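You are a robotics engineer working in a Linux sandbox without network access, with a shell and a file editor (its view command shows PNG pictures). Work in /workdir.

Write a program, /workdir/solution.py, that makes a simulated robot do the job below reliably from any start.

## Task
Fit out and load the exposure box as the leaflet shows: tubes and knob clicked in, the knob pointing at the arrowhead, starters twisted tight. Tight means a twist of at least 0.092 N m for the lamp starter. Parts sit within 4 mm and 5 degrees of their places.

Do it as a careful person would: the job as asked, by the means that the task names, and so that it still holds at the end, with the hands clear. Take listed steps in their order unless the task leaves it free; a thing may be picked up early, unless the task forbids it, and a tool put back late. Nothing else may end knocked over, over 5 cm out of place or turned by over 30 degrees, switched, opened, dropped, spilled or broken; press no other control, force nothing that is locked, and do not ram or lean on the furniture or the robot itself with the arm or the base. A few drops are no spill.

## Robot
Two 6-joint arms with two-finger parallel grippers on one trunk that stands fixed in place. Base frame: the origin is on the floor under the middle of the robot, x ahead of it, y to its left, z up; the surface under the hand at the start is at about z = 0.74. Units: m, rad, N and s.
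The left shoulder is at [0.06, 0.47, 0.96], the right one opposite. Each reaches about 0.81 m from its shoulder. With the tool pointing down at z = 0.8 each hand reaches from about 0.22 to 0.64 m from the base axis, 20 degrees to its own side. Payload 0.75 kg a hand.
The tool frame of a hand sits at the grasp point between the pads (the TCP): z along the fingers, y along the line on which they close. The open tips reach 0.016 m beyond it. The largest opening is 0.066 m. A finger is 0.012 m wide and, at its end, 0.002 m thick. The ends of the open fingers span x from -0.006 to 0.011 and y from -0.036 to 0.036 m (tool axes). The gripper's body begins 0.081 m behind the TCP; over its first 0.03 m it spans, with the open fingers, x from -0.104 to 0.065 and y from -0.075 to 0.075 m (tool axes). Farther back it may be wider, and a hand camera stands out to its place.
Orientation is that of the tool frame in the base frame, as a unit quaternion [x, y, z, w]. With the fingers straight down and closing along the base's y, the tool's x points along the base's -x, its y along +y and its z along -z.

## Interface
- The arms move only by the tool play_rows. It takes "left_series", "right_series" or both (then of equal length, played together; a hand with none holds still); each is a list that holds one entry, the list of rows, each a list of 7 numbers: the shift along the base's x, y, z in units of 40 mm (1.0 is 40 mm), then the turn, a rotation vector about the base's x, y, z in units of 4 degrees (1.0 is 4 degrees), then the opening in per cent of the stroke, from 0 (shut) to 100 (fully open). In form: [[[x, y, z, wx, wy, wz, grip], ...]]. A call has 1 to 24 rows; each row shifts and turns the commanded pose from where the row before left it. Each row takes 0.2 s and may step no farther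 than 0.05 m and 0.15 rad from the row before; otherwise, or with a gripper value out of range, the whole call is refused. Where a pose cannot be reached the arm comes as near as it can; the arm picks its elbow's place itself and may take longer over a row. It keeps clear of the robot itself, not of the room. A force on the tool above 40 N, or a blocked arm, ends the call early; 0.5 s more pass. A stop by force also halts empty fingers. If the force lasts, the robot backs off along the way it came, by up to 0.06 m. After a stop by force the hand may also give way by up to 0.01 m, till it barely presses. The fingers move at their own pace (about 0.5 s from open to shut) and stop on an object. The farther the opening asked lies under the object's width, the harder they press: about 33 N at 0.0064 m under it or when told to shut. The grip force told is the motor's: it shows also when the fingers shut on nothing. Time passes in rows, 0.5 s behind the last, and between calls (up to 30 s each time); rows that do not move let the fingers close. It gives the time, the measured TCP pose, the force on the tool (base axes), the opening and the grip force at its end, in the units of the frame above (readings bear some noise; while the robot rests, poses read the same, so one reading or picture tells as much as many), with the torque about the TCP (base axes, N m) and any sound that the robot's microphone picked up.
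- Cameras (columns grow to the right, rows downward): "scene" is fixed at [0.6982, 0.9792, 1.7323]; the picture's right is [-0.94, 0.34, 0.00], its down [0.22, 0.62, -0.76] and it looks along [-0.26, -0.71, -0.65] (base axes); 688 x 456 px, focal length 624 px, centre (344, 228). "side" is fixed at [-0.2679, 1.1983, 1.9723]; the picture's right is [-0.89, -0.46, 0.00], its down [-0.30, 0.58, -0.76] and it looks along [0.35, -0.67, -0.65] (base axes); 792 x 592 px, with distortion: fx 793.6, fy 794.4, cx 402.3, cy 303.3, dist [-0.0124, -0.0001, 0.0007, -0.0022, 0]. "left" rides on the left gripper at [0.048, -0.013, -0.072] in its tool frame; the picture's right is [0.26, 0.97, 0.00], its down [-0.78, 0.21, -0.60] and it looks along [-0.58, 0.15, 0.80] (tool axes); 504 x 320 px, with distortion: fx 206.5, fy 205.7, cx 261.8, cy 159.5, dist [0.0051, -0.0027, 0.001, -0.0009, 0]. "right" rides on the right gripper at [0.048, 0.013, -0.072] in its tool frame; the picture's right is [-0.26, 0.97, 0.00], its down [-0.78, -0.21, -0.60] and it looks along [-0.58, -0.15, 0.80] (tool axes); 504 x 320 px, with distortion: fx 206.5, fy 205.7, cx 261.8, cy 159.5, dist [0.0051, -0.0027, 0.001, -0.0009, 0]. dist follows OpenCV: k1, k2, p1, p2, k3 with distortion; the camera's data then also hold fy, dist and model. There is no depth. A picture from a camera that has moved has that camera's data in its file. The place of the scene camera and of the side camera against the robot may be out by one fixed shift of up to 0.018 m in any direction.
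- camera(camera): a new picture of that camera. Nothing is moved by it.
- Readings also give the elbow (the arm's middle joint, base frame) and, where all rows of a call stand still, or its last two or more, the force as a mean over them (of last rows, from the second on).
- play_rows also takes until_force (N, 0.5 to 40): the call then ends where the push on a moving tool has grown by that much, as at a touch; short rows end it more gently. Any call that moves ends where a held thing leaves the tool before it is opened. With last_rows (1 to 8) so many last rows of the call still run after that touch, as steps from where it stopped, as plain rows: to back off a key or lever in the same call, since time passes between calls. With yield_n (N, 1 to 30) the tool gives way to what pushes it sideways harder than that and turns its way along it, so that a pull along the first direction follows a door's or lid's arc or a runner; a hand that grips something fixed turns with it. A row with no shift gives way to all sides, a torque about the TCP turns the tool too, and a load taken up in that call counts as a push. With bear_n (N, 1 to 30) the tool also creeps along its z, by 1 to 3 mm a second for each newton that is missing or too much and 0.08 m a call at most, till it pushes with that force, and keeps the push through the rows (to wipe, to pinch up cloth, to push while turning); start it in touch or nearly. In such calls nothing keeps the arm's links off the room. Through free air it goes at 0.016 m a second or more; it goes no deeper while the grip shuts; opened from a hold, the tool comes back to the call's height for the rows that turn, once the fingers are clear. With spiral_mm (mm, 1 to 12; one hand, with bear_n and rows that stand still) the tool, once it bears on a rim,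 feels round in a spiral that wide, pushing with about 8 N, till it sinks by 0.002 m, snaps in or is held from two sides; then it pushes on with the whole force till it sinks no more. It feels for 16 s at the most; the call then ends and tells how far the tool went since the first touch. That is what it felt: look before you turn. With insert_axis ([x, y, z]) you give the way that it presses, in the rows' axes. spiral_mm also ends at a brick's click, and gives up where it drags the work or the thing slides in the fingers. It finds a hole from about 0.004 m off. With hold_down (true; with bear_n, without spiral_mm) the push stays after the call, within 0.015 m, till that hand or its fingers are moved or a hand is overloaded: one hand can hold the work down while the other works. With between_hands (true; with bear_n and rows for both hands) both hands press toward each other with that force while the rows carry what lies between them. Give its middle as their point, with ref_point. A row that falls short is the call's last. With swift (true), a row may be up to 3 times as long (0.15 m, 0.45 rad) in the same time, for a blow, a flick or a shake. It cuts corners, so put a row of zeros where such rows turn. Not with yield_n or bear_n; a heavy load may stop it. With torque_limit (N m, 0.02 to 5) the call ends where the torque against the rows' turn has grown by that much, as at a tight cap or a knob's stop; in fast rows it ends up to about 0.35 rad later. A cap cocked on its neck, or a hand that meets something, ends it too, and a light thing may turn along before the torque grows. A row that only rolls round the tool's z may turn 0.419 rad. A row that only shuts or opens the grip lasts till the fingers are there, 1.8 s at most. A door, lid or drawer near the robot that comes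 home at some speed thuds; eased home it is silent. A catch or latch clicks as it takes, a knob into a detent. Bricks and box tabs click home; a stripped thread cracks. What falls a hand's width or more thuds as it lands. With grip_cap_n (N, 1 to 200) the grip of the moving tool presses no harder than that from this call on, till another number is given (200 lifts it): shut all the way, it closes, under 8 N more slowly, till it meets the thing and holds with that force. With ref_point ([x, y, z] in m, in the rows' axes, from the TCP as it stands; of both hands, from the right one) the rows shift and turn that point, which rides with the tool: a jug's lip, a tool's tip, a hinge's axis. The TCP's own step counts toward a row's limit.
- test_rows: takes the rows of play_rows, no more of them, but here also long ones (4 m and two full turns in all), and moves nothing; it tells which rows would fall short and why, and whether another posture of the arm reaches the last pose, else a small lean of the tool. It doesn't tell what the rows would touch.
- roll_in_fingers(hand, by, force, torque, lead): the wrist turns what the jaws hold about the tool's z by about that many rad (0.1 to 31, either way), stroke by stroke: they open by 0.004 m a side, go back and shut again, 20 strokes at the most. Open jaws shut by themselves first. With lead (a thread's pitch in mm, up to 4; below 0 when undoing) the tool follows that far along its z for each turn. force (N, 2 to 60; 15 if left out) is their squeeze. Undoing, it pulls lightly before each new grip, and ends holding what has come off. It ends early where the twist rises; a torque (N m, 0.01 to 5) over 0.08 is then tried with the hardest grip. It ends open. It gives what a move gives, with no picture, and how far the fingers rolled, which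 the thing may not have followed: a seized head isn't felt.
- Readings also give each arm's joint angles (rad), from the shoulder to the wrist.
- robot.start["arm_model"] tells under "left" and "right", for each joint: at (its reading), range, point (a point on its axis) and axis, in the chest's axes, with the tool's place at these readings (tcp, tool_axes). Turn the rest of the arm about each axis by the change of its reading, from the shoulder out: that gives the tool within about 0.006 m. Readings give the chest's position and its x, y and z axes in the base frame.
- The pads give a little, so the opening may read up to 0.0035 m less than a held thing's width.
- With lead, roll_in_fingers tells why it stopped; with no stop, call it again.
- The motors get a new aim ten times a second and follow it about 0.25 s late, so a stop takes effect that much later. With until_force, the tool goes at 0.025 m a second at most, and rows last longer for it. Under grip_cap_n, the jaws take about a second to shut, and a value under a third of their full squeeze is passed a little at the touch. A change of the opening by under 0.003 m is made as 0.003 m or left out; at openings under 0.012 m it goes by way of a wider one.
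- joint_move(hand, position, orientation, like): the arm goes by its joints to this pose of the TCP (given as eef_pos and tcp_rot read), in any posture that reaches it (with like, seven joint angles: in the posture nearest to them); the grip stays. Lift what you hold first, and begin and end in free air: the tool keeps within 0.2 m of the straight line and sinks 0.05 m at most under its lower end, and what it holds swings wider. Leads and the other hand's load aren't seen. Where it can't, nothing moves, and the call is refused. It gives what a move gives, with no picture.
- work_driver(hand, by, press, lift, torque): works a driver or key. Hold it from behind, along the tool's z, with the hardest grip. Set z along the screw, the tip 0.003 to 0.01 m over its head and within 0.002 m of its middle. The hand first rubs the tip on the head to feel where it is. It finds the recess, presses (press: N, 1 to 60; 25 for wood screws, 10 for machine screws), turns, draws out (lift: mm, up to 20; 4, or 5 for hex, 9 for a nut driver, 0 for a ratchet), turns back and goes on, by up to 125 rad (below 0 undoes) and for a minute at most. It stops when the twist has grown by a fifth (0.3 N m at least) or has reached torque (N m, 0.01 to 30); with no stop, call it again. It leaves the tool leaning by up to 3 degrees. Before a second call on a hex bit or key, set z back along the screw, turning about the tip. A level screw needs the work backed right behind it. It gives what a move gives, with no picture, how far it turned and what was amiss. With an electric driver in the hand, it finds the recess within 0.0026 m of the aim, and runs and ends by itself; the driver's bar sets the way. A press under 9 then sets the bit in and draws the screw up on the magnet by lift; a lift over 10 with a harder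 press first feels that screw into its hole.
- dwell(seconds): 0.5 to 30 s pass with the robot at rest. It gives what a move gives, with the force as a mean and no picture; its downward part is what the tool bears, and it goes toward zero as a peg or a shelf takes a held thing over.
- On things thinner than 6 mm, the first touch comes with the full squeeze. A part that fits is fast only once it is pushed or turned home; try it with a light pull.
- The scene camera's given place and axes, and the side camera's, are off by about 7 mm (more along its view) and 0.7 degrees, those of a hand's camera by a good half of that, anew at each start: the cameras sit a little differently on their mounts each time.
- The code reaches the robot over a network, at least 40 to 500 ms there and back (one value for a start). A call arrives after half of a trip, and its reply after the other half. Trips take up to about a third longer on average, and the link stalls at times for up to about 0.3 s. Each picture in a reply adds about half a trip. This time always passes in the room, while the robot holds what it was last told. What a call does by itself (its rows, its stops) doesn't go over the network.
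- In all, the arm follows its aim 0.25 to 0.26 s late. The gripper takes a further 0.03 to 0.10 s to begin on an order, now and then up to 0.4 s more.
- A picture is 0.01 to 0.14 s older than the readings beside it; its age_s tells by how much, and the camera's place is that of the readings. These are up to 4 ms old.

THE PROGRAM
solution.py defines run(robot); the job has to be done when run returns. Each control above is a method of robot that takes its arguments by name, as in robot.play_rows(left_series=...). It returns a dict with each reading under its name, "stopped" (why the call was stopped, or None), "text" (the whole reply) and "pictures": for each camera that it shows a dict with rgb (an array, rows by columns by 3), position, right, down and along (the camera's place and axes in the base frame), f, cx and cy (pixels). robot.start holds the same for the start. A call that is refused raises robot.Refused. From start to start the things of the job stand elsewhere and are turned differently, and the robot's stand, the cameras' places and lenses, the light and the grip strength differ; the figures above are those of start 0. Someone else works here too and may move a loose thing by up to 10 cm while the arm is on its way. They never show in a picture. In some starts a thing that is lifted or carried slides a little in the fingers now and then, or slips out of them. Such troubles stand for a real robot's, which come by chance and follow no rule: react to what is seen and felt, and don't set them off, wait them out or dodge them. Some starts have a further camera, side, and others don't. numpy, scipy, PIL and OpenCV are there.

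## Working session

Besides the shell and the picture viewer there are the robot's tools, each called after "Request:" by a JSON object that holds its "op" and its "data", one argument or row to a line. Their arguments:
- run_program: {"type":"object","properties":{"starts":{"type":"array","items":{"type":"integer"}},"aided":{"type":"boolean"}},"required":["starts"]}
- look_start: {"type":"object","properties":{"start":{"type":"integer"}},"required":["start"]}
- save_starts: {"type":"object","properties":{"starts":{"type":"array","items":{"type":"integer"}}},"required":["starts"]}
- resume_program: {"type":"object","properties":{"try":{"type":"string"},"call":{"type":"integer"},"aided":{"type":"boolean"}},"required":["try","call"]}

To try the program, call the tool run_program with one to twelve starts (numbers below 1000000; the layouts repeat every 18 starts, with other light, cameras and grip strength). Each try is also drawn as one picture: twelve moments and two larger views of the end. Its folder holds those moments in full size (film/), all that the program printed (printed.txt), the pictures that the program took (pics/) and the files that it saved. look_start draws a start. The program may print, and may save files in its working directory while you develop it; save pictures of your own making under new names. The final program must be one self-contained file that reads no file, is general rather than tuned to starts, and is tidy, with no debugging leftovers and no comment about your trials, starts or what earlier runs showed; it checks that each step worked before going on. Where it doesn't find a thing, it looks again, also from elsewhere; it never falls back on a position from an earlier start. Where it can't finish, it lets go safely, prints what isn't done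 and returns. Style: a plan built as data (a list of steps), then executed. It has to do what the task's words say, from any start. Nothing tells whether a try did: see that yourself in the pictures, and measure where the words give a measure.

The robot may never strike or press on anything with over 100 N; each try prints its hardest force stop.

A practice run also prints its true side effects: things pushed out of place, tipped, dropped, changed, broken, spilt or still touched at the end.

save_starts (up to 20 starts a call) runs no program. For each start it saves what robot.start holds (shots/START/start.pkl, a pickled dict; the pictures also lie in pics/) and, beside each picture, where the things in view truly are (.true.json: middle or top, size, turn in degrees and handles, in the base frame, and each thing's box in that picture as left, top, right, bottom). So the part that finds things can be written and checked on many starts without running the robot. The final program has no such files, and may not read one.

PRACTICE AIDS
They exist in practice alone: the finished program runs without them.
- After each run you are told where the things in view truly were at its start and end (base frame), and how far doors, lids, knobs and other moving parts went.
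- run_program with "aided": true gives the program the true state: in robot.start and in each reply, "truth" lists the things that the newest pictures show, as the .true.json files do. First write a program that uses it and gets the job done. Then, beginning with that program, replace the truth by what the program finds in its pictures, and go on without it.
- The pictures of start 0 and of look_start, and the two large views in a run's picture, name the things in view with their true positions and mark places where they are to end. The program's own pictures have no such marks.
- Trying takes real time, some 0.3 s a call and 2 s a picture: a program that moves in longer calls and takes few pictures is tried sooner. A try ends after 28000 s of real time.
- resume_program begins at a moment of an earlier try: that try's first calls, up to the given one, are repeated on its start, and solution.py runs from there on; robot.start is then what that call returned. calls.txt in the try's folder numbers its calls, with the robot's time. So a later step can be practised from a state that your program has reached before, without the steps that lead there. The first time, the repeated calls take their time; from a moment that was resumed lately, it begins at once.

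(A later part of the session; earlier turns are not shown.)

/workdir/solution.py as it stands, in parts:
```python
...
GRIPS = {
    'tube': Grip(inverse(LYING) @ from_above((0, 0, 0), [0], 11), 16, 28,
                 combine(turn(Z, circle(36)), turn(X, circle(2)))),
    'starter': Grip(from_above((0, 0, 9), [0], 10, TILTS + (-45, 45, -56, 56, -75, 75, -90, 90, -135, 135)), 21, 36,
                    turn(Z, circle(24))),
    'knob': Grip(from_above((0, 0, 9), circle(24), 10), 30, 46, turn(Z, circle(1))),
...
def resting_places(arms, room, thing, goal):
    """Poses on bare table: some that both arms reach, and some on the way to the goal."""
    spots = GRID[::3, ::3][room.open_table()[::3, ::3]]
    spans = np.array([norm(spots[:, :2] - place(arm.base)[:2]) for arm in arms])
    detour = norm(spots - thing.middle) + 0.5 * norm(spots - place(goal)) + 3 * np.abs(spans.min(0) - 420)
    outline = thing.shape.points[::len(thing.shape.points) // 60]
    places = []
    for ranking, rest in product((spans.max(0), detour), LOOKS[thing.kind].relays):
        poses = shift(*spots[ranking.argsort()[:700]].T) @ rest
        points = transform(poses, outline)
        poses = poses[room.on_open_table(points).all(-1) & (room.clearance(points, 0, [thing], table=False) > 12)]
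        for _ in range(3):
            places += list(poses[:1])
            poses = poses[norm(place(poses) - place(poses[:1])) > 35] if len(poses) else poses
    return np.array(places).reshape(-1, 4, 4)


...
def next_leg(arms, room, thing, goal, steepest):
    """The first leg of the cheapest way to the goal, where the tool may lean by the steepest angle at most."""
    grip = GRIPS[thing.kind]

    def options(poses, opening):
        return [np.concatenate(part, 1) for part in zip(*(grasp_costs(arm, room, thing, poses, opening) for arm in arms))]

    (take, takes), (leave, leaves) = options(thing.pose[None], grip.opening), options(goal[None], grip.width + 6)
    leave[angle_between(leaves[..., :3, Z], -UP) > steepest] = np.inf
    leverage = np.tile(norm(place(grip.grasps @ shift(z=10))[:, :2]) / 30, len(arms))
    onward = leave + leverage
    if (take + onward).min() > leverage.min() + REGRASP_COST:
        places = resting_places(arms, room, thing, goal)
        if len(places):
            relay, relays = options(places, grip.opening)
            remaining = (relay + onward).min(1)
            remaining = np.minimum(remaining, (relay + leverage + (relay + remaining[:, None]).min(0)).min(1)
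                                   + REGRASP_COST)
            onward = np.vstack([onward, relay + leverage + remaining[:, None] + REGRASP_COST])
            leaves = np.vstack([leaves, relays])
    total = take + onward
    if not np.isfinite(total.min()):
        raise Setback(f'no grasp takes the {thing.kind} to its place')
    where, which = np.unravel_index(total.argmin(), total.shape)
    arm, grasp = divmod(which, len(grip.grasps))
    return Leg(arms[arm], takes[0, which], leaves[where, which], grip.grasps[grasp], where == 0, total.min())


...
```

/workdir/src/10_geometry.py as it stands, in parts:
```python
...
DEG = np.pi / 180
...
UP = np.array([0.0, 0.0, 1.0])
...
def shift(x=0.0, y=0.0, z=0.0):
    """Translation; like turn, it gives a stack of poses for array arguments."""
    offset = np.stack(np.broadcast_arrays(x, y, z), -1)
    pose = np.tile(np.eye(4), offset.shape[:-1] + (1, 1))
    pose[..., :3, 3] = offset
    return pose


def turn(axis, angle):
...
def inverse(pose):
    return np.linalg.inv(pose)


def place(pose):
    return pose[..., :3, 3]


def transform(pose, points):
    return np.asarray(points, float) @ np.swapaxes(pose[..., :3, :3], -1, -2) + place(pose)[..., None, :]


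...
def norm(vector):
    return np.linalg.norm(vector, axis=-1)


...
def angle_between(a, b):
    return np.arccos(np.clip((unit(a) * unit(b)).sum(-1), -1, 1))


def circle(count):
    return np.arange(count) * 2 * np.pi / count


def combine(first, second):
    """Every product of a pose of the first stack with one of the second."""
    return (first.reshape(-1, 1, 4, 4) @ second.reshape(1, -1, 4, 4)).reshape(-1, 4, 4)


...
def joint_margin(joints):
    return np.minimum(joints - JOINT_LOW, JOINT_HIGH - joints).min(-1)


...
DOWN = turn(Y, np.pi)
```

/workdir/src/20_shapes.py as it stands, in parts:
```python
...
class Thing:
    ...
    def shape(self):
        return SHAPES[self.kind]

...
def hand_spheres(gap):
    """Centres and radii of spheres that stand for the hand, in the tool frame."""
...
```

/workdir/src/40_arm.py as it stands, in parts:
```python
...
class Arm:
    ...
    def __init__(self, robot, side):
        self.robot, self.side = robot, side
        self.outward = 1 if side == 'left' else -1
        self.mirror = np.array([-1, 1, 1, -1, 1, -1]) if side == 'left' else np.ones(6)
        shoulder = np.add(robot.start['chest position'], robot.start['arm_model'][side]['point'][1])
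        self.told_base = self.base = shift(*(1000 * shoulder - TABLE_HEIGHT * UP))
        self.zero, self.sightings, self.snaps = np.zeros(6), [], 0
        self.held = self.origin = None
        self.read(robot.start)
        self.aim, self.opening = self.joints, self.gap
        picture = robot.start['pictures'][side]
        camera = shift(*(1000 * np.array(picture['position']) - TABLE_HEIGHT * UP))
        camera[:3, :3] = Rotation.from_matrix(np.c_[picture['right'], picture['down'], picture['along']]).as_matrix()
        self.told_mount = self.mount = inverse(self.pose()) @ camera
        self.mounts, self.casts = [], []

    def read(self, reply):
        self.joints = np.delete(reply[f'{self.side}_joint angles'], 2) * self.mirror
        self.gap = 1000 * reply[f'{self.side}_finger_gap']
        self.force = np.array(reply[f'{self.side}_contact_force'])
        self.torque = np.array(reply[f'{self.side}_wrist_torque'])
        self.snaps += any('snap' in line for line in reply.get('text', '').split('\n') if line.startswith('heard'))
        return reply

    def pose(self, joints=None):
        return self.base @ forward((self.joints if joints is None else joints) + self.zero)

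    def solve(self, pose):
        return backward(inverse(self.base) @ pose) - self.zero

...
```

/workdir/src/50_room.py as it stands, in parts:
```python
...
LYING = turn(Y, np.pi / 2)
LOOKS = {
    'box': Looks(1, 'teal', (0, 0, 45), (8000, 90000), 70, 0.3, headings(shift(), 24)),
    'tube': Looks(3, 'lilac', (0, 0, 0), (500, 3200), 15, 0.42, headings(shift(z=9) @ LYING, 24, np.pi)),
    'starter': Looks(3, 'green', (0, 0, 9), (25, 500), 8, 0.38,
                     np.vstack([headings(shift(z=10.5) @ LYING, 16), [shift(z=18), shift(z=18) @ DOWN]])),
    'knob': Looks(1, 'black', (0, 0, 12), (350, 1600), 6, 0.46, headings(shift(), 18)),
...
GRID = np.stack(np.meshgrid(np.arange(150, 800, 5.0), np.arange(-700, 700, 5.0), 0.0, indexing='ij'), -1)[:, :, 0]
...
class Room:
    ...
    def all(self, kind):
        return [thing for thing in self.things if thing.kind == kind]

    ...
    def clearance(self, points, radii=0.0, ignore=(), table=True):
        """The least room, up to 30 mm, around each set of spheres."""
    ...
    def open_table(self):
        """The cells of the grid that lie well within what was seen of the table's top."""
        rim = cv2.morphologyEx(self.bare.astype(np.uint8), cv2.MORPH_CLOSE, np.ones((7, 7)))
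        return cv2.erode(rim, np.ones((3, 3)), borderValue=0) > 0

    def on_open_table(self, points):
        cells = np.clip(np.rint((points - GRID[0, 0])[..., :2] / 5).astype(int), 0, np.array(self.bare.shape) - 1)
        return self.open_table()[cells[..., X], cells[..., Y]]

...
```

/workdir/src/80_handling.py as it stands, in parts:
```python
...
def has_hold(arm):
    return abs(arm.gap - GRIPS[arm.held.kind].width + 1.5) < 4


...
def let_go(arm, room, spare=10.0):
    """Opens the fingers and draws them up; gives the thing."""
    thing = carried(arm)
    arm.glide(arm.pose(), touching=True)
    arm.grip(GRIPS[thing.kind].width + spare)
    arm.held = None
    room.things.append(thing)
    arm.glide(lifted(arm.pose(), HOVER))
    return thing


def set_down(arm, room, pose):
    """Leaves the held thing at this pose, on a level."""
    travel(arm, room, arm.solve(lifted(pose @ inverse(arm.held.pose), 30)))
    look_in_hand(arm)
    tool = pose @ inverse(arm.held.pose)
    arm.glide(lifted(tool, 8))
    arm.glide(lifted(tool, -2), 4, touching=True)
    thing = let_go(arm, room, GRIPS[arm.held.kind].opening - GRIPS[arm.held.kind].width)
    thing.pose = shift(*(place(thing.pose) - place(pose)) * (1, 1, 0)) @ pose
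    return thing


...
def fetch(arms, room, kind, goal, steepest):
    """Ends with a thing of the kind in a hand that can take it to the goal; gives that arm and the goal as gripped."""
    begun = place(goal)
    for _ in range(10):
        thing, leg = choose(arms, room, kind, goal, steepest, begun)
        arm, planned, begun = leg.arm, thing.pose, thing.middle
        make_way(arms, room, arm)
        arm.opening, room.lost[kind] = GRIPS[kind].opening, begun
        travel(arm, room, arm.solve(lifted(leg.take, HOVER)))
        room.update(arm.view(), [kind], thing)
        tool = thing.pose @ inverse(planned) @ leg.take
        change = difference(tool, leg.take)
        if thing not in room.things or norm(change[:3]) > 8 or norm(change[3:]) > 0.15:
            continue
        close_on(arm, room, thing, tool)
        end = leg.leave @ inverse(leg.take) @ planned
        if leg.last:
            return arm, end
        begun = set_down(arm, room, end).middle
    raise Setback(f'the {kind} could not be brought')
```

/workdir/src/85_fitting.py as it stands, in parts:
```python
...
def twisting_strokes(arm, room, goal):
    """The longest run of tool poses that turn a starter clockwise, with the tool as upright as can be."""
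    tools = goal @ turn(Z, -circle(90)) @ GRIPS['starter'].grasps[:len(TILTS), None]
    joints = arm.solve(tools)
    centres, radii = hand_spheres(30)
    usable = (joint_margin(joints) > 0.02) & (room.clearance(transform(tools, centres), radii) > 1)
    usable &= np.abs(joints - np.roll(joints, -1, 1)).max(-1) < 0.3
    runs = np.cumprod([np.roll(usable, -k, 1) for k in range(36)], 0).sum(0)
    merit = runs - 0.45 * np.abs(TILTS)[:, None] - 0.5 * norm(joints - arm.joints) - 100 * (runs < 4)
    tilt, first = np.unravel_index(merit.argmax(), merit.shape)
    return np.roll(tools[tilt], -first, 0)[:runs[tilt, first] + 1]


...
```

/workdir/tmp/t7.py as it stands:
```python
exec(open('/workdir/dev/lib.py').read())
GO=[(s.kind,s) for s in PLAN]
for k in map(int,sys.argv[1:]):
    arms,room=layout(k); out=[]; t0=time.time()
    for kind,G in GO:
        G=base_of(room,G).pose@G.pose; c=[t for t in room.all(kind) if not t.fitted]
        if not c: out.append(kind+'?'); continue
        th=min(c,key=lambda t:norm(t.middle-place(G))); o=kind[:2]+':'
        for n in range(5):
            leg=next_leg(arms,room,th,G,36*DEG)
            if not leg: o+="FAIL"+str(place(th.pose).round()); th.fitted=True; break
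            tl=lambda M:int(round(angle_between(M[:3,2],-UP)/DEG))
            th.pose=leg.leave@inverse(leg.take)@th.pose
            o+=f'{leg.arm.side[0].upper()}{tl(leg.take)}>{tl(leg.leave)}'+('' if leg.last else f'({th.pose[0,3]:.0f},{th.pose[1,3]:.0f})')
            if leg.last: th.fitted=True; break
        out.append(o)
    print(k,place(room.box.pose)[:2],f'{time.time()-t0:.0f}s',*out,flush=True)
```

```bash
cd /workdir; cat > src/70_planning.py <<'E'
# ---------------------------------------------------------------------------------------------------------------
# Choosing grasps, and places to set a thing down where one grasp can't take it all the way
# ---------------------------------------------------------------------------------------------------------------

PAD_MIDDLE = 3.0
TILTS = (0, -12, 12, -24, 24, -34, 34)
REGRASP_COST = 1.6


@dataclass(eq=False)
class Grasp:
    """The tool's pose in a thing's frame, and the gap on and around the thing. A makeshift only serves to move it."""
    pose: np.ndarray
    width: float
    opening: float
    cost: float
    makeshift: bool


def grasps(frames, depth, width, opening, cost=0.0, makeshift=False, tilts=TILTS):
    """Grasps down the frames' z that close along their y, with the origin that far beyond the TCP."""
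    leans = DOWN @ turn(Y, np.array(tilts) * DEG) @ shift(-PAD_MIDDLE, 0, -depth)
    return [Grasp(pose, width, opening, cost, makeshift) for pose in combine(frames, leans)]


def by_the_bars(x, y, z, width, ways):
    """Grasps on the bars of a frame, best on the middle of a long one."""
    def bar(places, heading, cost, makeshift):
        frames = combine(combine(ways, np.array([shift(*spot, z) for spot in places])), turn(Z, circle(2) + heading))
        return grasps(frames, 10, width, width + 15, cost, makeshift)
    return (bar([(x, 0)], np.pi / 2, 0, False) + bar([(0, y)], 0, 1.5, True)
            + bar([(x, -y / 3), (x, y / 3)], np.pi / 2, 2.5, True))


NO_TURN, HALF_TURNS = turn(Z, circle(1)), turn(Z, circle(2))
ACROSS, BAND = inverse(LYING), shift(z=10)
GRASPS = {
    'tube': (grasps(ACROSS, 11, 16, 28) + grasps(ACROSS, 12.5, 16, 23, 1.0, True)
             + grasps(shift(z=[-40, 40]) @ ACROSS, 12.5, 16, 23, 2.0, True)),
    'starter': (grasps(BAND, 11, 21, 34) + grasps(BAND, 11, 21, 34, 0, True, (-45, 45, -56, 56, -135, 135))
                + grasps(shift(z=[-5, 5]) @ ACROSS, 10, 21, 32, 0.1, True) + grasps(ACROSS, 12.5, 21, 27, 1.5, True)
                + grasps(turn(X, np.pi / 2) @ HALF_TURNS, 10, 36, 46, 1.0, True, [0])
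                + grasps(turn(X, np.pi) @ BAND, 11, 21, 34, 0, True)),
    'knob': (grasps(shift(z=11) @ HALF_TURNS, 11, 30, 44)
             + grasps(shift(z=11) @ turn(Z, np.delete(circle(24), [0, 12])), 11, 30, 42, 0.15)),
    'glass': by_the_bars(73, 99, 11, 10, HALF_TURNS),
    'screen': by_the_bars(54.5, 80.5, 23, 18, NO_TURN),
    'pad': grasps(shift(z=38) @ HALF_TURNS, 5, 14, 32) + grasps(shift(z=38) @ turn(Z, circle(4)[1::2]), 7, 49, 62, 0.7),
    'weight': grasps(shift(z=11), 9, 44, 60) + grasps(shift(z=14), 11, 44, 53, 1.0, True),
}
# The turns that leave a thing looking the same, and how many of its ways to rest are passed over for each one tried.
TWINS = {'tube': combine(turn(Z, circle(36)), turn(X, circle(2))), 'starter': turn(Z, circle(24)), 'knob': NO_TURN,
         'glass': NO_TURN, 'screen': HALF_TURNS, 'pad': HALF_TURNS, 'weight': turn(Z, circle(24))}
REST_STEPS = {'tube': 4, 'starter': 2, 'knob': 6, 'glass': 3, 'screen': 3, 'pad': 3, 'weight': 1}


def grasp_costs(arm, room, thing, poses, grasp, opening):
    """For each pose of the thing: how awkward the grasp is there, and the best pose of the tool."""
    tools = poses[:, None] @ TWINS[thing.kind] @ grasp.pose
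    tilt = angle_between(tools[..., :3, Z], -UP)
    costs = np.where(tilt < 58 * DEG, (tilt / 0.6) ** 2, np.inf)
    joints = arm.solve(tools[np.isfinite(costs)])
    margin = joint_margin(joints)
    costs[np.isfinite(costs)] += np.where(margin > 0, np.exp(-margin / 0.12), np.inf) + 0.04 * np.abs(joints[:, 5])
    if len(poses) > 1:
        np.put_along_axis(costs, costs.argsort(1)[:, 6:], np.inf, 1)
    usable = np.isfinite(costs)
    if usable.any():
        centres, radii = hand_spheres(opening)
        spheres = transform(tools[usable], centres)
        radii = radii + 8 * (radii > 0)
        low, free = (spheres[..., Z] - radii).min(1), room.clearance(spheres, radii, [thing], table=False)
        costs[usable] += np.where((free > 0) & (low > -1.5), 2 * np.exp(-np.abs(free) / 2.5) + np.maximum(0.5 - low, 0),
                                  np.inf)
    return costs.min(1), tools[np.arange(len(poses)), costs.argmin(1)]


def resting_places(arms, room, thing, goal):
    """Poses on bare table: some that both arms reach, and some on the way to the goal."""
    spots = GRID[::3, ::3][room.open_table()[::3, ::3]]
    spans = np.array([norm(spots[:, :2] - place(arm.base)[:2]) for arm in arms])
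    detour = norm(spots - thing.middle) + 0.5 * norm(spots - place(goal)) + 3 * np.abs(spans.min(0) - 420)
    outline = thing.shape.points[::len(thing.shape.points) // 60]
    places = []
    for ranking, rest in product((spans.max(0), detour), LOOKS[thing.kind].rests[::REST_STEPS[thing.kind]]):
        poses = shift(*spots[ranking.argsort()[:500]].T) @ rest
        poses = poses[room.on_open_table(transform(poses, outline)).all(-1)]
        poses = poses[room.clearance(transform(poses, outline), 0, [thing], table=False) > 13] if len(poses) else poses
        for _ in range(3):
            places += list(poses[:1])
            poses = poses[norm(place(poses) - place(poses[:1])) > 35]
    return np.array(places).reshape(-1, 4, 4)


@dataclass
class Leg:
    """One arm takes the thing at a pose of its tool and leaves it at the end pose."""
    arm: Arm
    grasp: Grasp
    tool: np.ndarray
    end: np.ndarray
    last: bool


def next_leg(arms, room, thing, goal, steepest):
    """The first leg of the cheapest way to the goal, where the tool may lean by the steepest angle at most."""
    holds = list(product(arms, GRASPS[thing.kind]))

    def options(poses, useful, spare=None):
        costs, tools = np.full((len(poses), len(holds)), np.inf), np.zeros((len(poses), len(holds), 4, 4))
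        for index in np.flatnonzero(useful):
            arm, grasp = holds[index]
            costs[:, index], tools[:, index] = grasp_costs(arm, room, thing, poses, grasp,
                                                           grasp.width + spare if spare else grasp.opening)
        return costs, tools

    extra = np.array([grasp.cost for _, grasp in holds])
    take, takes = options(thing.pose[None], extra >= 0)
    leave, leaves = options(goal[None], [not grasp.makeshift for _, grasp in holds], 6)
    onward = np.where(angle_between(leaves[..., :3, Z], -UP) < steepest, leave + extra, np.inf)
    if (take + onward).min() > REGRASP_COST and len(places := resting_places(arms, room, thing, goal)):
        relay, relays = options(places, np.isfinite(take[0]) | (extra < 0.5))
        remaining = (relay + onward).min(1)
        remaining = np.minimum(remaining, (relay + extra + (relay + remaining[:, None]).min(0)).min(1) + REGRASP_COST)
        onward = np.vstack([onward, relay + extra + remaining[:, None] + REGRASP_COST])
        leaves = np.vstack([leaves, relays])
    total = take + onward
    if not np.isfinite(total.min()):
        return None
    where, which = np.unravel_index(total.argmin(), total.shape)
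    return Leg(*holds[which], takes[0, which], leaves[where, which] @ inverse(takes[0, which]) @ thing.pose, where == 0)
E
python - <<'E'
s=open('/workdir/src/80_handling.py').read()
s=s.replace("GRIPS[arm.held.kind].width + 1.5","arm.grasp.width + 1.5").replace("GRIPS[thing.kind].width + spare","arm.grasp.width + spare").replace("GRIPS[arm.held.kind].opening - GRIPS[arm.held.kind].width","arm.grasp.opening - arm.grasp.width")
s=s.replace("arm.opening, room.lost[kind] = GRIPS[kind].opening, begun","arm.grasp, arm.opening, room.lost[kind] = leg.grasp, leg.grasp.opening, begun").replace("leg.take","leg.tool").replace("        end = leg.leave @ inverse(leg.tool) @ planned\n","").replace("return arm, end","return arm, leg.end").replace("set_down(arm, room, end)","set_down(arm, room, leg.end)")
open('/workdir/src/80_handling.py','w').write(s)
s=open('/workdir/src/85_fitting.py').read()
s=s.replace("GRIPS['starter'].grasps[:len(TILTS), None]","np.array([[grasp.pose] for grasp in GRASPS['starter'][:len(TILTS)]])")
open('/workdir/src/85_fitting.py','w').write(s)
s=open('/workdir/src/40_arm.py').read()
s=s.replace("self.held = self.origin = None","self.held = self.grasp = self.origin = None")
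open('/workdir/src/40_arm.py','w').write(s)
s=open('/workdir/tmp/t7.py').read()
s=s.replace("th.pose=leg.leave@inverse(leg.take)@th.pose","lv=leg.end@inverse(th.pose)@leg.tool; th.pose=leg.end").replace("{tl(leg.take)}>{tl(leg.leave)}'","{tl(leg.tool)}>{tl(lv)}'+('*' if leg.grasp.cost>.5 else '')")
open('/workdir/tmp/t7.py','w').write(s)
E
(timeout 550 python tmp/t7.py 4 5 6  > tmp/o1 &  timeout 550 python tmp/t7.py  14 16 3 > tmp/o2; wait); cat tmp/o1 tmp/o2 | sed 's/([-0-9,]*)/,/g'
```

```text
4 [435.  51.] 35s tu:R0>0,L0>10 tu:R0>0,L0>0 tu:R0>0,L0>10 st:R0>0,L0>0,L34>56,R12>12 st:R0>0,R45>45,R0>0 st:R0>0,R45>45,R0>0 kn:R0>0 gl:L0>0 sc:L0>0 pa:R34>34* we:R0>0,L0>0 we:R24>24
5 [435.  51.] 25s tu:R0>0,L0>10 tu:R0>0,L0>0 tu:R20>0*,L0>10 st:R0>0,L34>56,R12>12 st:R0>0,R45>45,R0>0 st:R0>0 kn:R0>0 gl:L0>0 sc:L0>0 pa:L34>34* we:R0>0,L0>0 we:R24>24
6 [485. 101.] 26s tu:R10>0,L0>10 tu:R10>0,L0>0 tu:R20>0*,L0>10 st:R24>24,R45>45,L24>24 st:R0>0,L45>45,L12>12 st:R45>45,L12>12 kn:R0>0 gl:L34>34 sc:L0>0 pa:R0>0,L24>24 we:L0>0 we:R0>0,L0>0
14 [485.  51.] 21s tu:R0>0,L0>10 tu:R10>0,L0>0 tu:R10>0,L0>10 st:R0>0,R45>45,R12>12 st:R12>12,L45>45,R12>12 st:R0>0 kn:R0>0 gl:L0>0 sc:L0>0 pa:FAIL[ 376. -213.    0.] we:R0>0 we:R0>0
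16 [385. 101.] 20s tu:R0>0,L0>10 tu:R0>0,L0>0 tu:R20>0*,L0>10 st:R45>45,R12>12 st:R45>45,R0>0 st:R45>45,R0>0 kn:R0>0 gl:L0>0 sc:L0>0 pa:L0>0 we:R12>12,L0>0 we:R24>24
3 [435.  51.] 18s tu:R0>0,L0>10 tu:R0>0,L0>0 tu:R0>0,L0>10 st:R12>12 st:R34>56,R0>0 st:R34>56,R0>0 kn:R0>0 gl:L0>0 sc:L0>0 pa:R34>34* we:R0>0,L0>0 we:R24>24
```

```bash
cd /workdir && ls -la . src dev tmp | head -120 && cat build.sh && wc -l src/*.py dev/*.py
```

```text
.:
total 104
drwxr-xr-x  9 agent agent  4096 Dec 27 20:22 .
drwxr-xr-x 22 root  root   4096 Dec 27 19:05 ..
-rwxr-xr-x  1 agent agent   443 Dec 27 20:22 build.sh
drwxr-xr-x  2 agent agent  4096 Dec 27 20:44 dev
drwxr-xr-x  2 agent agent  4096 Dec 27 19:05 pics
drwxr-xr-x 25 agent agent  4096 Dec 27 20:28 runs
drwxr-xr-x 20 agent agent  4096 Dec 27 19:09 shots
-rw-r--r--  1 agent agent 60483 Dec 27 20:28 solution.py
drwxr-xr-x  2 agent agent  4096 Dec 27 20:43 src
drwxr-xr-x  3 agent agent  4096 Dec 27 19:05 start0
drwxr-xr-x  2 agent agent  4096 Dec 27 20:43 tmp

dev:
total 96
drwxr-xr-x 2 agent agent 4096 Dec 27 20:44 .
drwxr-xr-x 9 agent agent 4096 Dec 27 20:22 ..
-rw-r--r-- 1 agent agent 2636 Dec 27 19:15 base0.py
-rw-r--r-- 1 agent agent 1744 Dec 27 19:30 boxgeo.py
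-rw-r--r-- 1 agent agent 4110 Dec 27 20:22 common.py
-rw-r--r-- 1 agent agent  990 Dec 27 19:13 e2.py
-rw-r--r-- 1 agent agent 1310 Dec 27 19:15 e3.py
-rw-r--r-- 1 agent agent 1877 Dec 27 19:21 e4.py
-rw-r--r-- 1 agent agent 3371 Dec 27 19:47 e5.py
-rw-r--r-- 1 agent agent  795 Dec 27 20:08 e6.py
-rw-r--r-- 1 agent agent 2061 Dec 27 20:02 e7.py
-rw-r--r-- 1 agent agent 2353 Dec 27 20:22 e8.py
-rw-r--r-- 1 agent agent  895 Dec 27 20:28 e9.py
-rw-r--r-- 1 agent agent 1500 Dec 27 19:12 kin.py
-rw-r--r-- 1 agent agent 5666 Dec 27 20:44 lib.py
-rw-r--r-- 1 agent agent 1238 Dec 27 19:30 logs.py
-rw-r--r-- 1 agent agent 3950 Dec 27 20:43 mock.py
-rw-r--r-- 1 agent agent  661 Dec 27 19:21 rec.py
-rw-r--r-- 1 agent agent 3965 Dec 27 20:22 tools.py
-rw-r--r-- 1 agent agent 8203 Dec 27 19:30 vis0.py

src:
total 108
drwxr-xr-x 2 agent agent  4096 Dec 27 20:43 .
drwxr-xr-x 9 agent agent  4096 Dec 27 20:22 ..
-rw-r--r-- 1 agent agent  4371 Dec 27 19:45 10_geometry.py
-rw-r--r-- 1 agent agent  8885 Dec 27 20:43 20_shapes.py
-rw-r--r-- 1 agent agent 14478 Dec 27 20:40 30_vision.py
-rw-r--r-- 1 agent agent  7362 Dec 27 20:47 40_arm.py
-rw-r--r-- 1 agent agent  9522 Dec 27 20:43 50_room.py
-rw-r--r-- 1 agent agent  4157 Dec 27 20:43 60_motion.py
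-rw-r--r-- 1 agent agent  7745 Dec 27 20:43 65_survey.py
-rw-r--r-- 1 agent agent  7166 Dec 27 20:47 70_planning.py
-rw-r--r-- 1 agent agent  4805 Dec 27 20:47 80_handling.py
-rw-r--r-- 1 agent agent  7471 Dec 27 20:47 85_fitting.py
-rw-r--r-- 1 agent agent   975 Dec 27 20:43 88_plan.py

tmp:
total 17332
drwxr-xr-x 2 agent agent    4096 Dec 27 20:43 .
drwxr-xr-x 9 agent agent    4096 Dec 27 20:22 ..
-rw-r--r-- 1 agent agent 1281237 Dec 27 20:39 a.png
-rw-r--r-- 1 agent agent 2073888 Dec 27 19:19 b.png
-rw-r--r-- 1 agent agent   52546 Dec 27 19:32 ba.pkl
-rw-r--r-- 1 agent agent    1944 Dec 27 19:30 ba.py
-rw-r--r-- 1 agent agent   44070 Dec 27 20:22 ck_cal.pkl
-rw-r--r-- 1 agent agent   43942 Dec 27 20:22 ck_in.pkl
-rw-r--r-- 1 agent agent   43948 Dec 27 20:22 ck_knob.pkl
-rw-r--r-- 1 agent agent   43942 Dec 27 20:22 ck_starter.pkl
-rw-r--r-- 1 agent agent   43942 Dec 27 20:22 ck_tube.pkl
-rw-r--r-- 1 agent agent 5516039 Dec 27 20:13 colours.pkl
-rw-r--r-- 1 agent agent  205818 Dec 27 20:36 det.pkl
-rw-r--r-- 1 agent agent    2233 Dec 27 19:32 err.py
-rw-r--r-- 1 agent agent    3873 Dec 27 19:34 fing.py
-rw-r--r-- 1 agent agent  136238 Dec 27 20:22 log.pkl
-rw-r--r-- 1 agent agent     800 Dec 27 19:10 mont.py
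-rw-r--r-- 1 agent agent    1181 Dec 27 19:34 mounts.pkl
-rw-r--r-- 1 agent agent     754 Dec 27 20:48 o1
-rw-r--r-- 1 agent agent     649 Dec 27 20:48 o2
-rw-r--r-- 1 agent agent    4089 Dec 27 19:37 parts.py
-rw-r--r-- 1 agent agent 4032063 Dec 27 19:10 scenes0.png
-rw-r--r-- 1 agent agent 4090381 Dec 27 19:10 scenes1.png
-rw-r--r-- 1 agent agent    1727 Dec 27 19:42 stiff.py
-rw-r--r-- 1 agent agent     696 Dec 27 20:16 t.py
-rw-r--r-- 1 agent agent     530 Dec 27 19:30 t1.py
-rw-r--r-- 1 agent agent    1916 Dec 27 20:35 t10.py
-rw-r--r-- 1 agent agent    1501 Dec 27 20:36 t11.py
-rw-r--r-- 1 agent agent    1656 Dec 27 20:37 t12.py
-rw-r--r-- 1 agent agent     547 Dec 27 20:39 t13.py
-rw-r--r-- 1 agent agent    2496 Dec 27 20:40 t14.py
-rw-r--r-- 1 agent agent    1079 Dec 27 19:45 t2.py
-rw-r--r-- 1 agent agent     504 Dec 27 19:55 t3.py
-rw-r--r-- 1 agent agent     466 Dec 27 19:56 t4.py
-rw-r--r-- 1 agent agent     840 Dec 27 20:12 t5.py
-rw-r--r-- 1 agent agent    3637 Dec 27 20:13 t6.py
-rw-r--r-- 1 agent agent     986 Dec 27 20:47 t7.py
-rw-r--r-- 1 agent agent     532 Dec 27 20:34 t8.py
-rw-r--r-- 1 agent agent     551 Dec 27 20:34 t9.py
-rw-r--r-- 1 agent agent     255 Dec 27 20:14 v1.py
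-rw-r--r-- 1 agent agent     605 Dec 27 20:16 v2.py
-rw-r--r-- 1 agent agent     470 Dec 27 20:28 v3.py
#!/bin/bash
# build.sh [dev file]  -> solution.py ; without an argument the final program
cd /workdir
if [ -z "$1" ]; then files=$(ls src/[1-9]*.py); else files="$(ls src/[1-8]*.py) dev/tools.py dev/common.py $1"; fi
python - $files <<'P'
import sys
open('solution.py','w').write('\n\n\n'.join(open(f).read().strip('\n') for f in sys.argv[1:])+'\n')
P
python -c "import ast;ast.parse(open('/workdir/solution.py').read())" && wc -l solution.py
   131 src/10_geometry.py
   164 src/20_shapes.py
   257 src/30_vision.py
   142 src/40_arm.py
   193 src/50_room.py
    86 src/60_motion.py
   136 src/65_survey.py
   131 src/70_planning.py
   108 src/80_handling.py
   159 src/85_fitting.py
    15 src/88_plan.py
    45 dev/base0.py
    22 dev/boxgeo.py
    59 dev/common.py
    21 dev/e2.py
    21 dev/e3.py
    38 dev/e4.py
    52 dev/e5.py
    16 dev/e6.py
    33 dev/e7.py
    37 dev/e8.py
    13 dev/e9.py
    30 dev/kin.py
    79 dev/lib.py
    26 dev/logs.py
    50 dev/mock.py
    15 dev/rec.py
    66 dev/tools.py
   120 dev/vis0.py
  2265 total
```

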